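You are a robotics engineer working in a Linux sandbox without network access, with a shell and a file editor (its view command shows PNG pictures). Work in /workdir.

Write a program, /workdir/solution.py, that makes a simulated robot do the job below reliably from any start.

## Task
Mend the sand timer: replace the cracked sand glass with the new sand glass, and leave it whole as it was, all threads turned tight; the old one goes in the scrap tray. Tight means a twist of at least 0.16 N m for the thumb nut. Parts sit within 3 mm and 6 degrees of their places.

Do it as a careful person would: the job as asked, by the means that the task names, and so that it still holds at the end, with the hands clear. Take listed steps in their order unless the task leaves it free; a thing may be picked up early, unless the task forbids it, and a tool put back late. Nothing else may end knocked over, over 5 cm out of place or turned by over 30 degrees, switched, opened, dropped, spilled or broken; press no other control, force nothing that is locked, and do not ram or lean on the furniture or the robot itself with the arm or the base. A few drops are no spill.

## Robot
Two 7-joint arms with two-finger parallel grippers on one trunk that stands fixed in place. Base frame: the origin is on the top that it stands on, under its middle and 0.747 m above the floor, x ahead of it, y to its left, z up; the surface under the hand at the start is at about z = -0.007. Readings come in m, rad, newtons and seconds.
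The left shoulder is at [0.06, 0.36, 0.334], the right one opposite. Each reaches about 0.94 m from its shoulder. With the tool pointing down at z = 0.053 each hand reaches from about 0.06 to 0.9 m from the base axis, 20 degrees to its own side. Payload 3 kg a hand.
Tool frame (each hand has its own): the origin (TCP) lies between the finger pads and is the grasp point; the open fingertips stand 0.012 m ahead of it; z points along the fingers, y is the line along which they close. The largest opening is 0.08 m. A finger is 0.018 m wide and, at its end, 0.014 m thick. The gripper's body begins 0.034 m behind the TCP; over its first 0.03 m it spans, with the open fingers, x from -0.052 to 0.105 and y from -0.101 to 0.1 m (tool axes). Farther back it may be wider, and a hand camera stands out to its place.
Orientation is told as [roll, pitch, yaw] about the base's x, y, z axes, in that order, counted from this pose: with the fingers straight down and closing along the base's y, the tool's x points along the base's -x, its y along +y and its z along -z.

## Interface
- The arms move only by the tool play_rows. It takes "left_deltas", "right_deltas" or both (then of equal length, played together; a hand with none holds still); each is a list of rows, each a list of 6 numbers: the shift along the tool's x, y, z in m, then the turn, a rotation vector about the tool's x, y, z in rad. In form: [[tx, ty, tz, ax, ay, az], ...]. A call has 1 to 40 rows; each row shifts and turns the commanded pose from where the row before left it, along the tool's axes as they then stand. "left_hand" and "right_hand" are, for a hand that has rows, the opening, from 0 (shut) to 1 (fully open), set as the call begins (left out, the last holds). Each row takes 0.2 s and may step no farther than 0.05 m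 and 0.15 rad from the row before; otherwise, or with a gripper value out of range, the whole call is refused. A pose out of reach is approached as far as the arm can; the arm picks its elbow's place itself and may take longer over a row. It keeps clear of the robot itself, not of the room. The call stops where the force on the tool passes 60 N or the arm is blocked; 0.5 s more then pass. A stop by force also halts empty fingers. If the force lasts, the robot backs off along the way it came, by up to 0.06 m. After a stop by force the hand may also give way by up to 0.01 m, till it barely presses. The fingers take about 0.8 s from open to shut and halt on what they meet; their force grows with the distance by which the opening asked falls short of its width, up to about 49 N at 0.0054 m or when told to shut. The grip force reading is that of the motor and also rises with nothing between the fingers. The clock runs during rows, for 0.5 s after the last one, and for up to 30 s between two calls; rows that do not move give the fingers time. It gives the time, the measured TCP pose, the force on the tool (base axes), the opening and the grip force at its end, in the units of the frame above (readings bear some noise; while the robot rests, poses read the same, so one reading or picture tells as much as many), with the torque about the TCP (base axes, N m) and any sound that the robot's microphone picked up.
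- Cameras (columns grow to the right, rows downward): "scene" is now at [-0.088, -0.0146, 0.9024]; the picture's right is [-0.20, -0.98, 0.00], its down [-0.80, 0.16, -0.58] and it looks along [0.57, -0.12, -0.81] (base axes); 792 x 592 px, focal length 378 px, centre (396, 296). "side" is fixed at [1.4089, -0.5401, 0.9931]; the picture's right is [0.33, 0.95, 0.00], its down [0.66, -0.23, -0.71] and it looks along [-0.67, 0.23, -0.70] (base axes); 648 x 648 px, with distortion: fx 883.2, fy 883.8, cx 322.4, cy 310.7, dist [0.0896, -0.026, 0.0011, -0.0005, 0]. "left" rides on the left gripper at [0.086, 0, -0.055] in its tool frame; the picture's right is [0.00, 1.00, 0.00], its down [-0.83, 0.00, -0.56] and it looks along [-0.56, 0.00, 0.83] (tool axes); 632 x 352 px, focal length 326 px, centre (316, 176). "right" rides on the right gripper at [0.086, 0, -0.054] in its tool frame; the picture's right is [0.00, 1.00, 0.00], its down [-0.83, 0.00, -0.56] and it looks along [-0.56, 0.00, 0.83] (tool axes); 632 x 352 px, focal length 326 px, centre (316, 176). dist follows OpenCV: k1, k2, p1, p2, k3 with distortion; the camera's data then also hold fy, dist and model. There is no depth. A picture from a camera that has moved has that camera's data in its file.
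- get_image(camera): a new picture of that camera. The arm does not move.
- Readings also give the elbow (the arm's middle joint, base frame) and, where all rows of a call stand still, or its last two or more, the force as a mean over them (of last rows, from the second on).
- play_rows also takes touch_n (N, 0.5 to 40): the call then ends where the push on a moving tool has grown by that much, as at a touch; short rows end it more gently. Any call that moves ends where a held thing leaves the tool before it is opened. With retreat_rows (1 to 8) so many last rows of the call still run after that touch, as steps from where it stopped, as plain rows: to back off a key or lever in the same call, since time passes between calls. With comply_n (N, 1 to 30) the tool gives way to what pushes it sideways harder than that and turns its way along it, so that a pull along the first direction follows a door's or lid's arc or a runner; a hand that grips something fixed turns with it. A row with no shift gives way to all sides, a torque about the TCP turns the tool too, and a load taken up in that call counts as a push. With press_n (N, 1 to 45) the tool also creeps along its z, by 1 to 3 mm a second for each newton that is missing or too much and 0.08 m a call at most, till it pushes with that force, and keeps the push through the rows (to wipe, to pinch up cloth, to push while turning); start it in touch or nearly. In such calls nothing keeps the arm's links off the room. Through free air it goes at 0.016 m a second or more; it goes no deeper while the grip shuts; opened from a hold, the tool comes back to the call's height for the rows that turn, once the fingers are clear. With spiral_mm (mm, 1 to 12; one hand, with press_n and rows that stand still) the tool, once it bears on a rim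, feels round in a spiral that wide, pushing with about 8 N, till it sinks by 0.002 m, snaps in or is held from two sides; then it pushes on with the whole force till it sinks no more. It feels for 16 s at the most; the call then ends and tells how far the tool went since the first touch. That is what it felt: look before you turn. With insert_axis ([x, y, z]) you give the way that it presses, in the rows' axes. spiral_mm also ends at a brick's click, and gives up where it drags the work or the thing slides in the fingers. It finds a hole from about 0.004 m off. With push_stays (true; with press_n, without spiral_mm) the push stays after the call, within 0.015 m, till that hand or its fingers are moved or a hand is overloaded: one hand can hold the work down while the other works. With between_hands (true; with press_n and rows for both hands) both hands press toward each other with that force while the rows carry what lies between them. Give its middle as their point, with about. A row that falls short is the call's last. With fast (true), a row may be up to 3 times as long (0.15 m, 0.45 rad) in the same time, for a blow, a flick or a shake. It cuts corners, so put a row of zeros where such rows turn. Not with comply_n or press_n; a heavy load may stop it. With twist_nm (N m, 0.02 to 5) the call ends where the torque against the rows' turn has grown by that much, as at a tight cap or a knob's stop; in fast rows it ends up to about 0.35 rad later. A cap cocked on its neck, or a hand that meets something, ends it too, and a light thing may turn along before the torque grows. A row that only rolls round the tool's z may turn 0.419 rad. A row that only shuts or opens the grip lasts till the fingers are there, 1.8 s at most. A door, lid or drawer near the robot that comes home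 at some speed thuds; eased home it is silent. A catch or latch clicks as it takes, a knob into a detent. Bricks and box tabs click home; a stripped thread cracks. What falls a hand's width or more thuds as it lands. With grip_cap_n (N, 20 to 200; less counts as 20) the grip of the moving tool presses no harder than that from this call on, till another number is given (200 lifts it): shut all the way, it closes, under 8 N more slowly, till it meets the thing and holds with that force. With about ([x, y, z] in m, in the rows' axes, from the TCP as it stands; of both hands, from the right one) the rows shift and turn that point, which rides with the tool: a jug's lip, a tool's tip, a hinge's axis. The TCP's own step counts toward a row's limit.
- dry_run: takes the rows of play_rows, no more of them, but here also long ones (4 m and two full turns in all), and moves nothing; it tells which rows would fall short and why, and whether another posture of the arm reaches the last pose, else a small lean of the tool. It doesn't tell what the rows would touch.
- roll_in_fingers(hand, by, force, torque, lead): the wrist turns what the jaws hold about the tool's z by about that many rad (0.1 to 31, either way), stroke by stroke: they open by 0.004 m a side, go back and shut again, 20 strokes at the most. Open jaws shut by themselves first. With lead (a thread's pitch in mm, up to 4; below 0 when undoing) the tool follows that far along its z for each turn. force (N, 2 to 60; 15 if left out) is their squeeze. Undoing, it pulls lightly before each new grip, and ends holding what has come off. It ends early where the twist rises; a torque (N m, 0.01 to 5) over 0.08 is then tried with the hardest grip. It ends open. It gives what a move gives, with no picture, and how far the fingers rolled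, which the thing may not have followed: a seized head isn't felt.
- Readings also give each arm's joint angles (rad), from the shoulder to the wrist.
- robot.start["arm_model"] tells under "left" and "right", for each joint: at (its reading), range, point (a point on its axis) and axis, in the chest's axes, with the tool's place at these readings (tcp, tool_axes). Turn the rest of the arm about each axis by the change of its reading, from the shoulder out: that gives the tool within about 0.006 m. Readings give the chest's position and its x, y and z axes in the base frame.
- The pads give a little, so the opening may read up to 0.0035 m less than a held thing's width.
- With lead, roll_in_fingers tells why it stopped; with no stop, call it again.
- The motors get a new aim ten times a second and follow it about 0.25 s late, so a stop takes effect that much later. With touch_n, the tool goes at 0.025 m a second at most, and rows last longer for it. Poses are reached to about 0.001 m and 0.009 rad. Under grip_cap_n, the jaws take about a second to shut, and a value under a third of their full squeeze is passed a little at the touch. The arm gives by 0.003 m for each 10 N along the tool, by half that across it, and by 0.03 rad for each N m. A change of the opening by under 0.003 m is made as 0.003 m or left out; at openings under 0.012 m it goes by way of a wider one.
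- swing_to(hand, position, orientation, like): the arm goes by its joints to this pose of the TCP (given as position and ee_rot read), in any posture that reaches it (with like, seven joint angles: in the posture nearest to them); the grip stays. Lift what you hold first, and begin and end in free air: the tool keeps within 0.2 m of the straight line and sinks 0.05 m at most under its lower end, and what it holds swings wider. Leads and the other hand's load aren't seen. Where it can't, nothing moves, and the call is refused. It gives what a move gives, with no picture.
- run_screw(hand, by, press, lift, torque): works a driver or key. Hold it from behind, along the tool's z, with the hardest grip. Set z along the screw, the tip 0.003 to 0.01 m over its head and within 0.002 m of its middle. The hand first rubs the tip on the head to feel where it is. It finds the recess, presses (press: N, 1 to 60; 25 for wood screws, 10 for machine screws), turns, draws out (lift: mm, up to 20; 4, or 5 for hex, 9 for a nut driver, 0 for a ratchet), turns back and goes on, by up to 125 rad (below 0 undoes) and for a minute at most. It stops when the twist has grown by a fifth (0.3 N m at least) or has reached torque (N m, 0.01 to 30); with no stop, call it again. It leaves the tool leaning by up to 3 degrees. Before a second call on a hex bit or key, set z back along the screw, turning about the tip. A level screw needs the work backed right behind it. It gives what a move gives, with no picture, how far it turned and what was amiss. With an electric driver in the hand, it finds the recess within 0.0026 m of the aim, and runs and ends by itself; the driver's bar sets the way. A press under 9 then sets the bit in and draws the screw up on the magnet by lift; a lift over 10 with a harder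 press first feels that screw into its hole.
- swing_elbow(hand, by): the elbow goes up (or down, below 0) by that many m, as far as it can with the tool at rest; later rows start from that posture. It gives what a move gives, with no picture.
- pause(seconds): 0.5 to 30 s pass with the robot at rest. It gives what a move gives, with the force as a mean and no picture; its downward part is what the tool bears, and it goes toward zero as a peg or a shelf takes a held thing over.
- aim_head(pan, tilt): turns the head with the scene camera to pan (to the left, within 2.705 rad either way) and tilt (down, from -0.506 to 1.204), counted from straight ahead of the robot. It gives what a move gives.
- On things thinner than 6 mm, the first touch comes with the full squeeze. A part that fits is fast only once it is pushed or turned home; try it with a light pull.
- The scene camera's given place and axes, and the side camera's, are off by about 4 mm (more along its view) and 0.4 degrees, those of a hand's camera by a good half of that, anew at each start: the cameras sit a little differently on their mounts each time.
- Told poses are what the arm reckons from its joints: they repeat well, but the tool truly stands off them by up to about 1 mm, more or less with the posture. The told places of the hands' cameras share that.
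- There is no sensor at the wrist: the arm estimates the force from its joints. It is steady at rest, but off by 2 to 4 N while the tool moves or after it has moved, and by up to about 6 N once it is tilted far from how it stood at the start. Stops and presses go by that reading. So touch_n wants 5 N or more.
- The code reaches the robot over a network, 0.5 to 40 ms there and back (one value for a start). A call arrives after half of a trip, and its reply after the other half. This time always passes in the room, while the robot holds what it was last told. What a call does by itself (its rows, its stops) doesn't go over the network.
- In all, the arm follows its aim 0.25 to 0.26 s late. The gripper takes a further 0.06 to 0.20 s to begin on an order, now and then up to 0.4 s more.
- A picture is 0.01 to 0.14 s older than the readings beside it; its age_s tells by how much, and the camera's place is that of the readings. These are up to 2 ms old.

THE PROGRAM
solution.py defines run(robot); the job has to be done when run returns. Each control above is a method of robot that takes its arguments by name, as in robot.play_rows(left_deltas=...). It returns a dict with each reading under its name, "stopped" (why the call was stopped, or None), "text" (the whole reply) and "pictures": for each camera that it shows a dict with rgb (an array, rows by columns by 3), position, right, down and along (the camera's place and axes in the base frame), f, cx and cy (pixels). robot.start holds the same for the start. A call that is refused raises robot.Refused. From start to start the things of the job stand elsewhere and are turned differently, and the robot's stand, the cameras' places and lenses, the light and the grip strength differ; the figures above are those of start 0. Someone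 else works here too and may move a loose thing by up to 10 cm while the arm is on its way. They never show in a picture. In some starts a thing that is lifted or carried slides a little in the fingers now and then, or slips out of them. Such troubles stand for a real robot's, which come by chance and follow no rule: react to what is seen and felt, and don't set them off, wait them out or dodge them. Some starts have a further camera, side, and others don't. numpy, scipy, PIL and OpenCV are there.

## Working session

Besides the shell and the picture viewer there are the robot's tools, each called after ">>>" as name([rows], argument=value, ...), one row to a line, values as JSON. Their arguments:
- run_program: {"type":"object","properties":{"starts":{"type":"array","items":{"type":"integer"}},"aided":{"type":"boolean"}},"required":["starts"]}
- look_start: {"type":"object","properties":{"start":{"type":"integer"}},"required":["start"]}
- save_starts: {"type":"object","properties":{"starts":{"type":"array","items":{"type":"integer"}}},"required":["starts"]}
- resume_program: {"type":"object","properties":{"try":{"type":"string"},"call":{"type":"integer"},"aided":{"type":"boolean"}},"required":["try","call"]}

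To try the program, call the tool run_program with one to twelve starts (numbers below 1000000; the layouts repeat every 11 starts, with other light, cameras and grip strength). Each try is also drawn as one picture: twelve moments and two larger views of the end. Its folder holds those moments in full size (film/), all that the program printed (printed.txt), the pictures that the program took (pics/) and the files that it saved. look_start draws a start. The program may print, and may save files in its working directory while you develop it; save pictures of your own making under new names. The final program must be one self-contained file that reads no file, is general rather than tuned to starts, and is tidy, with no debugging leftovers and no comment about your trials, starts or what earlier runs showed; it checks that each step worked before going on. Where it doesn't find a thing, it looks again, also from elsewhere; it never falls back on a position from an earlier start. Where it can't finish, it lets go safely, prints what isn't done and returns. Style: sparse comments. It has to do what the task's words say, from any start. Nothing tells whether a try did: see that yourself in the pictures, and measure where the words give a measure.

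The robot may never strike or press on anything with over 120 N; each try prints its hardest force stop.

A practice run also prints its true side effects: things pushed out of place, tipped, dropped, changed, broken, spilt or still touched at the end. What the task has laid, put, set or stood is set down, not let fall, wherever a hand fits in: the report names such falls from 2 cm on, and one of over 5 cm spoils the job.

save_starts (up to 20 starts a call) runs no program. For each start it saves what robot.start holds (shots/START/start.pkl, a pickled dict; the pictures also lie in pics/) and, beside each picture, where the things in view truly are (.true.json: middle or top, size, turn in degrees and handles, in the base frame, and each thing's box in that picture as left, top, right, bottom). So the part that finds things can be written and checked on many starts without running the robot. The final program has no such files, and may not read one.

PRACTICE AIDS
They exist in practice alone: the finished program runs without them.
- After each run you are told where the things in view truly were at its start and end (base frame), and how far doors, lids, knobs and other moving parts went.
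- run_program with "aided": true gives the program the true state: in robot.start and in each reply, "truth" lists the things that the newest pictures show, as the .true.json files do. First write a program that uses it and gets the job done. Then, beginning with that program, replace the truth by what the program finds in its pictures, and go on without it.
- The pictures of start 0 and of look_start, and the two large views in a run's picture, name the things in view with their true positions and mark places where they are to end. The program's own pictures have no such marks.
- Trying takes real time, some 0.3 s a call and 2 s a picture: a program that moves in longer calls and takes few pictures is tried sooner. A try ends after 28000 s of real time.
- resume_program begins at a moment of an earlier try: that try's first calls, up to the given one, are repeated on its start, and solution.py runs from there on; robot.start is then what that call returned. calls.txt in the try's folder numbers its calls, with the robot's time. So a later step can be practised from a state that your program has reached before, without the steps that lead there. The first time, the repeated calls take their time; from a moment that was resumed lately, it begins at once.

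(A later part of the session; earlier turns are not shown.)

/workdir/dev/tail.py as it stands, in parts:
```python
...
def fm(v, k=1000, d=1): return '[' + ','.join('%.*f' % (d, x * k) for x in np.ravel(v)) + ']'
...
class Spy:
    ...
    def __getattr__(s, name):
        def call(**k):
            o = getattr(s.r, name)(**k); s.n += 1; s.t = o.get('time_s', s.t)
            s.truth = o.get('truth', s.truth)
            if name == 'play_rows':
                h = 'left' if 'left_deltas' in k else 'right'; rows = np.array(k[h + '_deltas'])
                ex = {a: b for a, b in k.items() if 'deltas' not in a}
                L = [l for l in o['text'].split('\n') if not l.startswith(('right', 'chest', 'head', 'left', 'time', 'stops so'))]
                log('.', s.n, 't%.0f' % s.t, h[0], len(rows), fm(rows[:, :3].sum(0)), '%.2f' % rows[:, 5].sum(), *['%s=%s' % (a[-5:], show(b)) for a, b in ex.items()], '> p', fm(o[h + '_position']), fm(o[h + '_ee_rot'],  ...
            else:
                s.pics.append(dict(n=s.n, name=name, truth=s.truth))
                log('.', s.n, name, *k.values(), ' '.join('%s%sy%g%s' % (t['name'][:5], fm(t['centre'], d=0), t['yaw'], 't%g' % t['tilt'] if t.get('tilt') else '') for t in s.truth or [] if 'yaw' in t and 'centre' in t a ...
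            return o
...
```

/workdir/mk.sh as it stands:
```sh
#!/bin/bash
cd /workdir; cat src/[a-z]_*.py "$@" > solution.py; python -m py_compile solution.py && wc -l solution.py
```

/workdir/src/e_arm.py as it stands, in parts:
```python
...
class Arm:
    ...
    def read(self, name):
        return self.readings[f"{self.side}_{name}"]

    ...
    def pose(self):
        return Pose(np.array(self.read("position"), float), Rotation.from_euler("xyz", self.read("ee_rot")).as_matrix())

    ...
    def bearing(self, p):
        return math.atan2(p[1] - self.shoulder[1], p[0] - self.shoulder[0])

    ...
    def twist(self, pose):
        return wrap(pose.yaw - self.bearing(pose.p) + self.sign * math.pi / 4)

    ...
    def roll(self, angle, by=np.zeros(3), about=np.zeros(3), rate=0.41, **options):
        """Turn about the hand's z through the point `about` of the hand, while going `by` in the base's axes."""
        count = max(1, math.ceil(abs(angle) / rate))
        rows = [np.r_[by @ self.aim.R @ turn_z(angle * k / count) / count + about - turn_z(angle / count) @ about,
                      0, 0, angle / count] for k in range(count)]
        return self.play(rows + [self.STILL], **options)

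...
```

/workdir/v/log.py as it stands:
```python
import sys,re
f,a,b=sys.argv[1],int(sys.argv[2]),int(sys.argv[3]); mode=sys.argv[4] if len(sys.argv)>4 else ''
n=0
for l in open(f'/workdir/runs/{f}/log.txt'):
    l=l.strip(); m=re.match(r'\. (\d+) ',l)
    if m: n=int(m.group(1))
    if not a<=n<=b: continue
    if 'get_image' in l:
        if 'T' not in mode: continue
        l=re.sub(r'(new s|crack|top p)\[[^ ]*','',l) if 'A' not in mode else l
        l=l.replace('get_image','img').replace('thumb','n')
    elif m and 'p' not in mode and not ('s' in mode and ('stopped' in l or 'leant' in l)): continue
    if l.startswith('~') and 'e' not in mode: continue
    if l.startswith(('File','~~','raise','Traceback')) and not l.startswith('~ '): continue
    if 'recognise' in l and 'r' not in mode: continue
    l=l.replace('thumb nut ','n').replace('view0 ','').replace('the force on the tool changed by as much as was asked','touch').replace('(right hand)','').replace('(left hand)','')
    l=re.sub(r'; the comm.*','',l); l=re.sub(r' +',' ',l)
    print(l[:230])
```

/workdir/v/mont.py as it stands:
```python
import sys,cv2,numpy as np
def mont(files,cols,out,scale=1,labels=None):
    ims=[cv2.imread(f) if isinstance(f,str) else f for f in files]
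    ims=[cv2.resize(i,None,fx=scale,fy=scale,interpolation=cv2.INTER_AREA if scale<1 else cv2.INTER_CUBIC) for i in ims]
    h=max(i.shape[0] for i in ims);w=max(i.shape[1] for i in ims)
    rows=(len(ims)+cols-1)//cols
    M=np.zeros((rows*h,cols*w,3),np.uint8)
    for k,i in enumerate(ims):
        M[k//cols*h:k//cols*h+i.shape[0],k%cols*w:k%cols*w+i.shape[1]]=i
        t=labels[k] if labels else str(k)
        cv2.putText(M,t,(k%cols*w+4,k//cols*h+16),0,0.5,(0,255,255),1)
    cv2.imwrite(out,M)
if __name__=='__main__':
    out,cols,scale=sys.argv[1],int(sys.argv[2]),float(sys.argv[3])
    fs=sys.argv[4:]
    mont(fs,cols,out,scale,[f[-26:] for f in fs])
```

```bash
cd /workdir && for s in 5 0 4; do echo s$s; grep '^ *#' runs/018_start$s/log.txt; grep -h "stopped\|leant\|crack \|sound\|short" runs/018_start$s/log.txt | grep -v get_image | cut -c1-300 | head -5; done
```

```text
s5
 # 0 g38 r0 0: 22/0 0.0 -0.1|0.1 -0.04; 25/0 0.0 -0.1|-0.5 0.01; 22/0 0.0 -0.1|-0.5 0.14; 16/0 0.0 -0.1|-0.7 -0.09; 13/0 0.0 -0.1|-0.2 0.15; 9/0 -0.1 0.0|0.1 0.02; 4/0 0.0 -0.1|0.6 -0.02; 1/0 0.0 -0.1|1.2 0.07; 0/-1 0.8 0.1|1.7 0.05; -4/-1 1.5 0.1|1.2 0.18; -9/-1 2.6 0.4|2.2 0.25; -11/-2 3.2 0.7|2.9 0.26; open -11 0.5
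 # [0.82,0.46,-0.04,1.98,1.49,0.81,-2.24]
 # 1 g39 r0 9: 6/0 0.0 0.0|1.0 -0.12; 2/0 0.1 0.0|-0.7 -0.03; -2/0 0.6 0.1|0.8 0.11; -4/0 1.2 0.2|1.1 0.14; -7/0 2.2 0.3|3.0 0.06; -6/0 1.3 -0.0|1.8 0.08; -6/0 0.7 -0.1|0.8 0.06; -6/0 0.9 0.0|2.3 0.02; -8/0 1.8 0.2|2.1 0.16; -11/0 2.7 0.5|4.5 0.40; -14/0 3.5 0.9|3.9 0.32; -14/-2 4.5 0.9|5.0 0.28; -16/-2 4.7 1.3|6.3 0.32; -17/0 3.8 1.2|4.2 0.26; -17/0 3.5 1.0|3.9 0.08; open -16 1.1
 . 16 t43 r 17 [0.1,-0.1,30.1] 0.00 uch_n=5 > p [472.6,-206.4,183.6] [0.1,-0.2,-54.2] F [1.1,1.2,-0.6] T [-0.18,-0.09,0.03] o0.0 g20 stopped in row 9 (right hand): the force on the tool changed by as much as was asked; the commanded pose now l
 . 17 t44 r 10 [0.1,-0.0,16.8] 0.00 uch_n=5 > p [472.6,-206.4,183.6] [0.1,-0.2,-54.2] F [0.7,1.5,-1.2] T [-0.26,-0.05,0.08] o0.0 g20 stopped in row 3 (right hand): the force on the tool changed by as much as was asked; the commanded pose now l
 . 156 t220 r 12 [0.8,-2.5,-0.0] -1.56 > p [441.4,-241.7,248.3] [-0.1,0.3,73.5] F [-0.1,1.2,0.0] T [-0.18,0.04,-0.03] o28.7 g0 the right upper arm leant on something, up to 55 N hardest press of base, trunk or arm so far: 48 N stopped in row 9 (right hand): the arm was blocked (upper arm on somethin
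    raise Trouble(f"the {self.side} arm was stopped: {stopped}")
<run_path>.Trouble: the right arm was stopped: stopped in row 9 (right hand): the arm was blocked (upper arm on something outside); the commanded pose is now the measured one
s0
 # 0 g49 r0 0: 1/2 -0.9 -0.2|-0.6 0.02; 6/2 -1.1 -0.2|-2.6 -0.11; 2/1 -0.8 -0.2|-0.1 0.02; 0/1 -0.4 -0.1|0.5 0.00; -1/0 -0.1 0.0|-0.1 -0.06; -4/-1 1.3 0.2|1.1 0.05; -8/-1 2.3 0.4|2.7 0.12; -11/-1 2.9 0.4|3.1 0.31; -15/-1 4.1 0.7|2.6 0.27; -18/-3 4.6 1.3|4.6 0.45; -22/-3 5.8 1.5|6.6 0.58; -24/-4 4.9 2.2|5.8 0.34; open -24 -1.6
 # [0.61,0.66,0.26,1.71,1.25,0.70,-2.07]
 # 1 g49 r0 1: -3/0 0.0 0.0|1.6 0.04; -5/-1 1.1 0.4|3.0 0.04; -8/-2 1.7 0.5|2.3 0.20; -11/-2 2.5 0.7|4.5 0.11; -16/-2 3.9 1.0|4.6 0.43; -18/-3 5.4 1.3|6.2 0.45; -20/-3 6.0 1.6|5.4 0.52; -22/-4 6.3 2.1|9.0 0.73; -26/-4 7.0 2.3|9.1 0.67; -27/-4 8.3 2.6|8.9 0.66; -31/-4 8.8 2.9|11.9 0.78; -34/-4 9.7 3.3|11.1 0.87; -36/-6 10.7 3.7|11.6 0.69; -37/-7 12.0 4.0|13.8 0.77; -37/-7 12.1 4.1|13.7 0.71; open -39 1.5
 # 2 g49 r0 48: 44/0 0.0 0.0|0.6 0.14; 40/0 -0.1 0.0|-0.4 0.11; 36/0 -0.1 0.0|-0.0 0.08; 33/0 -0.1 0.0|0.4 0.11; 29/0 -0.1 0.0|0.3 0.03; 24/0 -0.1 0.0|1.1 -0.03; 29/0 -0.1 0.0|1.0 0.09; 33/0 -0.1 0.0|0.0 0.04; 36/0 0.0 0.0|-0.0 0.06; 40/0 -0.1 0.0|-0.1 0.10; 45/0 0.0 0.0|1.0 0.09; 49/0 -0.1 0.0|0.3 0.05; 53/0 -0.1 0.0|0.6 -0.08; open 53 -0.1
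 . 16 t44 r 16 [0.1,-0.0,29.5] 0.00 uch_n=5 > p [501.3,-275.2,182.0] [0.0,-0.1,-64.0] F [-0.7,-0.1,1.6] T [-0.07,0.06,-0.07] o0.0 g37 stopped in row 10 (right hand): the force on the tool changed by as much as was asked; the commanded pose now 
 . 17 t45 r 9 [0.0,0.0,14.7] 0.00 uch_n=5 > p [501.4,-275.2,182.0] [0.0,-0.1,-64.0] F [-0.6,-0.7,1.6] T [0.05,-0.02,-0.22] o0.0 g38 stopped in row 3 (right hand): the force on the tool changed by as much as was asked; the commanded pose now l
s4
 # 0 g63 r0 0: 4/0 -0.1 -0.1|2.5 -0.01; 8/0 0.0 0.0|0.6 0.03; 4/0 -0.1 -0.1|-0.1 0.05; 0/0 -0.1 0.0|0.8 0.14; -2/-2 0.1 0.0|0.8 0.13; -4/-2 1.4 0.4|-0.4 0.17; -9/-2 1.8 0.4|3.0 0.30; -12/-2 2.6 0.6|3.7 0.31; -14/-3 4.6 1.1|3.7 0.36; -17/-4 5.0 1.3|5.3 0.53; -20/-4 5.7 1.4|6.7 0.58; -22/-5 7.2 1.8|6.4 0.75; open -22 1.4
 # [1.80,-0.80,-1.41,2.90,0.81,0.19,-2.14]
 # 1 g63 r0 0: -3/-1 0.1 0.0|2.4 0.11; -6/-1 1.3 0.3|1.8 0.14; -9/-1 2.3 0.5|5.2 0.36; -11/-3 4.1 0.7|2.9 0.28; -13/-4 4.8 0.9|3.9 0.25; -18/-4 4.2 1.7|6.6 0.37; -19/-4 6.3 2.3|4.4 0.51; -22/-5 7.4 2.7|7.0 0.65; -25/-5 9.7 2.8|9.2 0.85; -26/-7 9.3 3.0|9.1 0.76; -26/-7 9.3 3.0|9.2 0.75; -27/-5 8.6 2.9|8.5 0.61; -26/-5 7.4 2.5|8.2 0.51; -26/-4 5.4 1.6|7.5 0.26; -26/-3 3.7 1.1|5.8 0.20; open -26 1.4
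 # 2 g63 r0 0: -3/-1 0.0 -0.1|3.7 0.00; -6/-2 -0.1 0.0|3.2 0.08; -9/-3 1.4 0.3|4.5 0.19; -11/-3 2.4 0.5|3.9 0.24; -11/-3 2.5 0.5|3.0 0.12; -11/-3 2.6 0.5|6.1 0.21; -11/0 -0.7 -0.2|-1.1 -0.14; -8/0 -2.5 -0.5|-2.2 -0.14; -2/0 -2.0 -0.3|1.9 -0.01; 1/0 -1.9 -0.2|2.4 0.02; 5/0 -1.7 -0.2|3.0 0.03; 9/0 -1.7 -0.2|0.9 -0.03; 13/0 -1.6 -0.2|3.9 -0.05; open 13 -1.6
 . 16 t45 r 16 [0.1,0.1,29.3] 0.00 uch_n=5 > p [360.2,54.6,187.1] [-0.2,-0.3,-20.9] F [-0.6,-1.6,0.6] T [0.19,-0.08,0.10] o0.0 g48 stopped in row 5 (right hand): the force on the tool changed by as much as was asked; the commanded pose now l
 . 17 t46 r 13 [0.1,0.1,22.6] 0.00 uch_n=5 > p [360.1,54.6,187.1] [-0.2,-0.3,-20.9] F [-0.8,-3.2,0.1] T [0.37,-0.05,0.07] o0.0 g48 stopped in row 3 (right hand): the force on the tool changed by as much as was asked; the commanded pose now l
```

```bash
cd /workdir && tail -3 runs/018_start5/calls.txt | cut -c1-300; python v/log.py 018_start5 148 156 p | cut -c1-150;  python v/log.py 018_start0 20 194 T | grep "img\|^>" | sed -e 's/img right timer\[[^]]*\]/F/; s/ n\[[^]]*\]/ n/g' | cut -c1-60 | tr '\n' ';'; ls runs/018_start0/pics | grep -v json | grep -v right
```

```text
154 215.9 s get_image
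155 217.2 s play_rows
156 220.2 s play_rows
. 148 t210 r 1 [0.0,0.0,0.0] 0.00 _hand=0.3975 > p [471.4,-208.3,171.4] [-0.1,-0.2,-15.7] F [-1.2,1.0,-0.5] T [-0.25,-0.13,-0.08] o31.7 g0
. 149 t211 r 4 [-0.0,-0.0,-45.0] 0.00 > p [471.2,-207.6,216.2] [-0.1,-0.2,-15.7] F [0.4,-0.4,0.2] T [-0.12,0.02,-0.09] o31.7 g0
> tighten n3 n2 left
. 150 t212 r 1 [0.0,0.0,0.0] 0.00 _hand=0.3625 > p [471.2,-207.5,216.2] [-0.1,-0.2,-15.7] F [0.5,-0.5,0.3] T [-0.11,0.03,-0.09] o28.7 g0
. 151 t213 r 3 [0.0,0.0,-34.0] 0.00 > p [471.1,-208.3,250.7] [-0.1,-0.2,-15.7] F [1.4,1.5,-1.4] T [-0.10,-0.01,0.05] o28.7 g0
. 152 t215 r 5 [29.3,-32.7,-0.0] -0.52 > p [438.8,-238.0,250.2] [0.1,-0.3,14.1] F [0.1,2.1,-0.5] T [-0.37,-0.04,-0.21] o28.7 g0
. 153 t216 r 3 [0.0,-0.0,33.5] -0.00 > p [439.2,-238.9,216.7] [0.0,-0.3,14.0] F [-1.2,0.2,0.0] T [-0.02,-0.14,-0.03] o28.7 g0
. 155 t217 r 3 [0.0,0.0,-33.5] 0.00 > p [439.1,-238.9,249.8] [0.1,-0.3,14.0] F [0.6,1.4,-1.6] T [-0.11,-0.05,-0.17] o28.7 g0
. 156 t220 r 12 [0.8,-2.5,-0.0] -1.56 > p [441.4,-241.7,248.3] [-0.1,0.3,73.5] F [-0.1,1.2,0.0] T [-0.18,0.04,-0.03] o28.7 g0 the right upper arm lean
main(job)
job.tighten(nut,other,helper)
try: r = f(self, *a, **k)
self.reach_nut(nut, arm.twist(upright(self.where(nut).p, heading + math.pi + TURN / 12)))
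views = self.pinpoint(self.frame, lambda: self.at_nut(nut, twist, 0.045))
try: r = f(self, *a, **k)
self.travel(station())
arm.glide(Pose(np.r_[goal.p[:2], heights[-1]], goal.R), 0.035, heights)
<run_path>.Trouble: the right arm was stopped: stopped in row 9 : the arm was blocked (upper arm on something outside)

mounts [0.0,0.0,0.0][0.00,0.00,0.00] [-1.3,-1.0,-1.9][0.09,-0.07,-0.06] real 351.2003552913666
. 23 Fy107 ny107 ny107 ny107 ;. 27 Fy107 ny107 ny107 ny107 ;> tighten n1 n3 left;. 39 Fy-108 ny-108 ny-108 ny-108 ;. 43 Fy-108 ny-108 ny-108 ny-108 ;. 70 img scene timer[501,-277,78]y-110 ny-110 ny-62 ny-135 ;. 71 img side timer[501,-277,78]y-110 ny-110 ny-62 ny-135 ;. 79 Fy-110 ny-110 ny-62 ny-135 ;. 83 Fy-110 ny-110 ny-62 ny-135 ;> tighten n2 n1 left;. 95 Fy134 ny135 ny-177 ny110 ;. 99 Fy134 ny135 ny-177 ;. 136 Fy130 ny92 ny179 ny105 ;. 139 Fy130 ny92 ny179 ny105 ;. 142 Fy130 ny92 ny179 ny105 ;. 146 Fy130 ny92 ny179 ny105 ;> tighten n3 n2 left;. 160 Fy17 ny-21 ny65 ny-8 ;. 164 Fy17 ny-21 ny65 ny-8 ;000_left.png
000_scene.png
000_side.png
004_scene.png
087_scene.png
088_side.png
```

```bash
cd /workdir && python v/log.py 018_start0 47 60 p | cut -c1-140; python v/mont.py /tmp/m.png 2 1 runs/018_start0/pics/087_scene.png runs/018_start0/pics/088_side.png
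```

```text
. 47 t94 l 27 [-299.2,-559.6,419.6] 2.02 > p [528.9,-103.8,224.8] [-0.1,-54.7,-106.9] F [0.6,0.8,-3.3] T [-0.29,0.41,0.15] o40.0 g0
. 48 t95 l 2 [5.5,0.0,3.9] 0.00 > p [529.2,-103.9,218.6] [-0.1,-54.7,-106.9] F [1.7,2.5,-0.1] T [-0.14,0.31,0.11] o40.0 g0
. 49 t96 l 2 [1.5,0.8,0.6] 0.00 > p [530.1,-104.3,216.5] [-0.1,-54.7,-106.9] F [1.0,1.8,-1.2] T [0.00,0.27,0.12] o40.0 g0
. 50 t97 l 7 [-34.1,-0.8,105.2] -0.00 > p [498.5,-204.3,183.0] [-0.1,-54.7,-106.9] F [-2.1,-0.3,-1.8] T [0.04,0.13,0.15] o40.0 g0
. 51 t98 l 2 [1.2,1.1,0.3] 0.00 > p [499.5,-204.0,182.0] [-0.1,-54.7,-106.9] F [0.5,0.5,-0.7] T [-0.01,0.29,-0.01] o40.0 g0
. 52 t100 l 7 [-9.0,-1.1,24.8] 0.00 > p [491.0,-228.8,174.9] [-0.1,-54.7,-106.9] F [0.8,1.0,-0.3] T [-0.01,0.30,0.00] o40.0 g0
. 53 t101 l 2 [1.6,1.2,0.1] 0.00 > p [492.4,-227.7,174.0] [-0.1,-54.7,-106.9] F [1.0,-0.4,-0.1] T [0.04,0.24,-0.02] o40.0 g0
. 54 t102 l 2 [0.5,0.5,0.5] 0.00 > p [493.0,-228.2,172.8] [-0.1,-54.7,-106.8] F [0.9,0.7,-1.4] T [-0.09,0.24,-0.01] o40.0 g0
. 55 t103 l 1 [0.0,0.0,0.0] 0.00 _hand=0.325 > p [492.9,-228.2,172.9] [-0.1,-54.7,-106.9] F [0.9,0.7,-1.5] T [-0.10,0.25,-0.01] o26.0 g0
. 56 t104 r 1 [0.0,0.0,0.0] 0.00 _hand=0 > p [468.8,-306.9,170.6] [-0.1,0.2,103.2] F [-0.7,1.2,1.2] T [-0.21,0.24,0.06] o22.4 g50
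. 57 t105 r 2 [0.0,0.0,0.0] -0.07 > p [469.1,-306.7,170.6] [-0.1,0.2,107.0] F [-0.7,-0.8,0.2] T [-0.58,-0.18,0.02] o22.4 g48
. 58 t106 r 2 [0.0,0.0,0.0] -0.07 > p [468.6,-306.6,170.6] [-0.1,0.2,111.3] F [1.5,-0.5,-0.1] T [-0.27,0.02,-0.11] o22.4 g49
. 59 t107 r 2 [0.0,0.0,0.0] 0.07 > p [468.5,-306.6,170.6] [-0.1,0.2,107.2] F [-0.9,0.2,0.8] T [0.00,0.13,0.02] o22.4 g49
. 60 t108 r 2 [0.0,0.0,0.0] 0.07 > p [468.4,-306.6,170.6] [-0.2,0.2,103.3] F [-1.3,0.8,1.1] T [0.07,0.18,0.00] o22.4 g49
```

View /tmp/m.png

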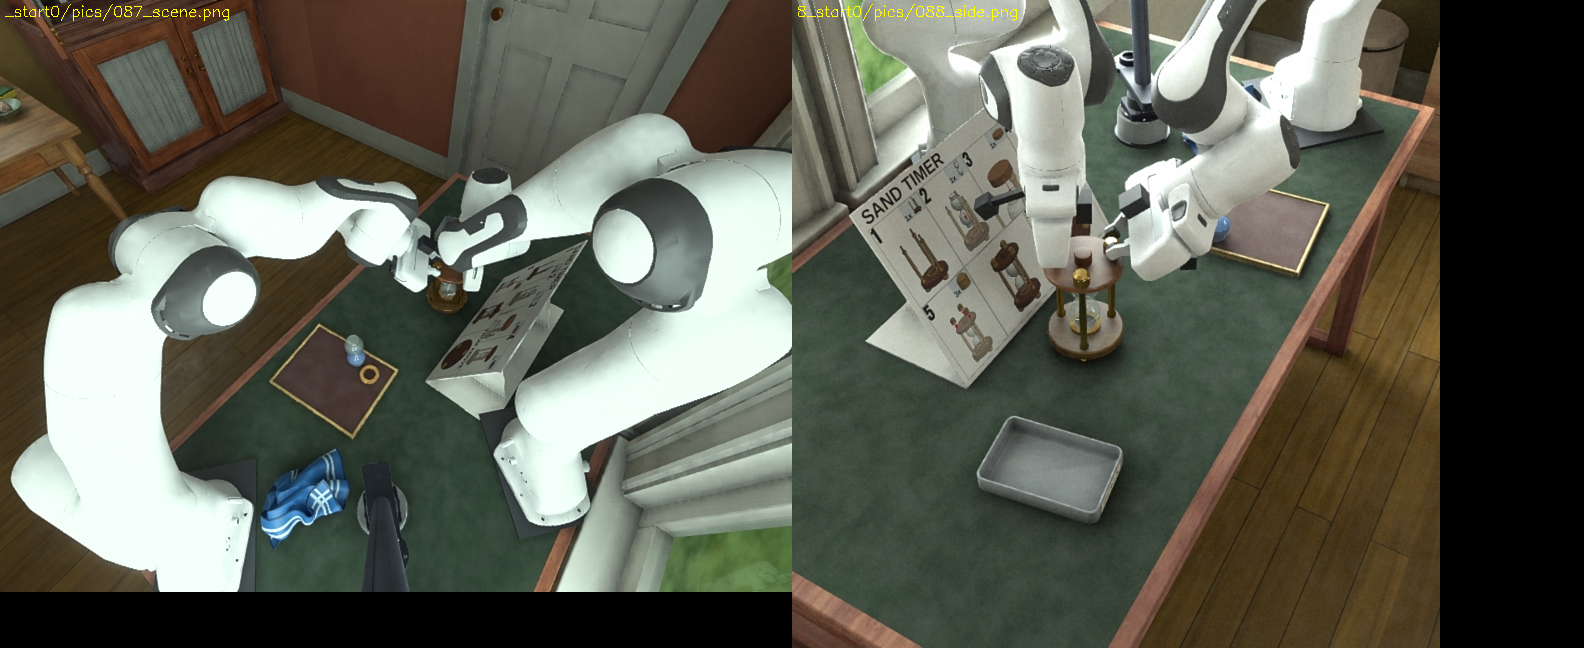

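```bash
cd /workdir && python - <<'EOF'
p='/workdir/dev/tail.py'; s=open(p).read()
s=s.replace("'T', fm(o[h + '_ft_torque'], 1, 2),","'q', fm(o[h + '_joint angles'][:3], 1, 2),")
open(p,'w').write(s)
EOF
cat > /tmp/m.py <<'EOF'
def main(job):
    arm=job.arms[1]; spy=job.robot
    def rec(t): print(t,'%.0f'%spy.t,fm(arm.pose.p),'tw%.2f'%arm.twist(arm.pose),fm(arm.read('joint angles'),1,2),fm(arm.read('elbow'),d=0))
    rec('at'); print(fm(job.arms[0].read('joint angles'),1,2))
    arm.roll(0.8); rec('roll')
    arm.roll(-0.8); rec('back')
    o=spy.swing_elbow(hand='right',by=0.1); job.readings.update(o); rec('elbow'); print([l for l in o['text'].split('\n') if not l.startswith(('right_','left_','chest','head','time'))])
    q=np.array(arm.read('joint angles')); q[0]=arm.bearing(arm.pose.p); q[2]=0; q[4]=0
    o=spy.swing_to(hand='right',position=list(arm.read('position')),orientation=list(arm.read('ee_rot')),like=q.tolist()); job.readings.update(o); rec('swing'); print([l for l in o['text'].split('\n') if not l.startswith(('right_','left_','chest','head','time'))])
    q[0]+=0.4; q[2]-=0.4
    o=spy.swing_to(hand='right',position=list(arm.read('position')),orientation=list(arm.read('ee_rot')),like=q.tolist()); job.readings.update(o); rec('swing')
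    arm.aim=arm.pose
    for k in range(3): arm.roll(-1.5); arm.roll(1.5); rec('rolled')
EOF
./mk.sh dev/tail.py /tmp/m.py
```

```text
1252 solution.py
```

>>> resume_program(try="018_start5", call=155, aided=true)

```text
start 5: the program ran to its end; ended at 232 s after 11 calls; force stops 0; side effects: none; picture: runs/019_start5/film.png
truly, at the start (base frame, m): timer frame middle [0.472, -0.207, 0.081], turned 170.0 degrees; new sand glass middle [0.343, 0.012, 0.061], turned 110.0 degrees; top plate middle [0.472, -0.207, 0.159], turned 170.0 degrees; thumb nut middle [0.465, -0.252, 0.166], turned 170.0 degrees; thumb nut middle [0.514, -0.191, 0.166], turned 170.0 degrees; thumb nut middle [0.437, -0.178, 0.166], turned 170.0 degrees; cracked sand glass middle [0.472, -0.207, 0.083], turned 170.0 degrees; scrap tray top [0.754, -0.347, -0.001], turned 108.0 degrees; timer leaflet middle [0.278, -0.292, 0.128], turned 137.0 degrees; spares board middle [0.354, 0.063, 0.002], turned 112.0 degrees
truly, at the end (base frame, m): timer frame middle [0.472, -0.207, 0.081], turned 137.0 degrees; new sand glass middle [0.343, 0.012, 0.061], turned 110.0 degrees; top plate middle [0.472, -0.208, 0.159], turned 138.0 degrees; thumb nut middle [0.441, -0.24, 0.166], turned 138.0 degrees; thumb nut middle [0.516, -0.218, 0.166], turned 127.0 degrees; thumb nut middle [0.459, -0.164, 0.166], turned 120.0 degrees; cracked sand glass middle [0.472, -0.207, 0.083], turned 137.0 degrees; scrap tray top [0.754, -0.347, -0.001], turned 108.0 degrees; timer leaflet middle [0.278, -0.292, 0.128], turned 137.0 degrees; spares board middle [0.354, 0.063, 0.002], turned 112.0 degrees; scrap tray middle [0.754, -0.347, 0.01], turned 108.0 degrees
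at 0 [439.1,-238.7,249.8] tw-0.85 [0.87,-0.40,-0.58,2.66,-0.29,0.84,0.28] [57,-434,652]
[0.67,0.25,-0.13,2.18,1.33,0.97,-2.26]
roll 218 [439.3,-238.7,249.7] tw-0.05 [1.03,-0.44,-0.73,2.65,-0.39,0.87,-0.45] [66,-456,646]
back 219 [439.3,-238.6,249.7] tw-0.85 [0.89,-0.40,-0.59,2.65,-0.30,0.85,0.29] [58,-435,652]
elbow 220 [439.2,-238.5,249.8] tw-0.84 [0.67,-0.36,-0.36,2.66,-0.17,0.83,0.19] [48,-407,657]
['right hand out of reach, approached as far as the arm can: row 1']
swing 222 [439.2,-238.5,249.6] tw-0.84 [0.42,-0.34,-0.11,2.66,-0.05,0.82,0.10] [39,-380,659]
[]
swing 223 [439.0,-238.5,249.6] tw-0.84 [0.63,-0.35,-0.33,2.66,-0.16,0.83,0.18] [47,-403,658]
rolled 226 [439.0,-238.2,249.0] tw-0.84 [0.61,-0.35,-0.30,2.66,-0.15,0.82,0.17] [46,-400,658]
rolled 229 [438.5,-238.4,249.2] tw-0.84 [0.62,-0.35,-0.32,2.66,-0.15,0.82,0.17] [46,-402,658]
rolled 232 [438.9,-238.1,249.4] tw-0.85 [0.63,-0.35,-0.33,2.66,-0.15,0.82,0.18] [46,-402,658]
done 11 calls 231.6 s
```

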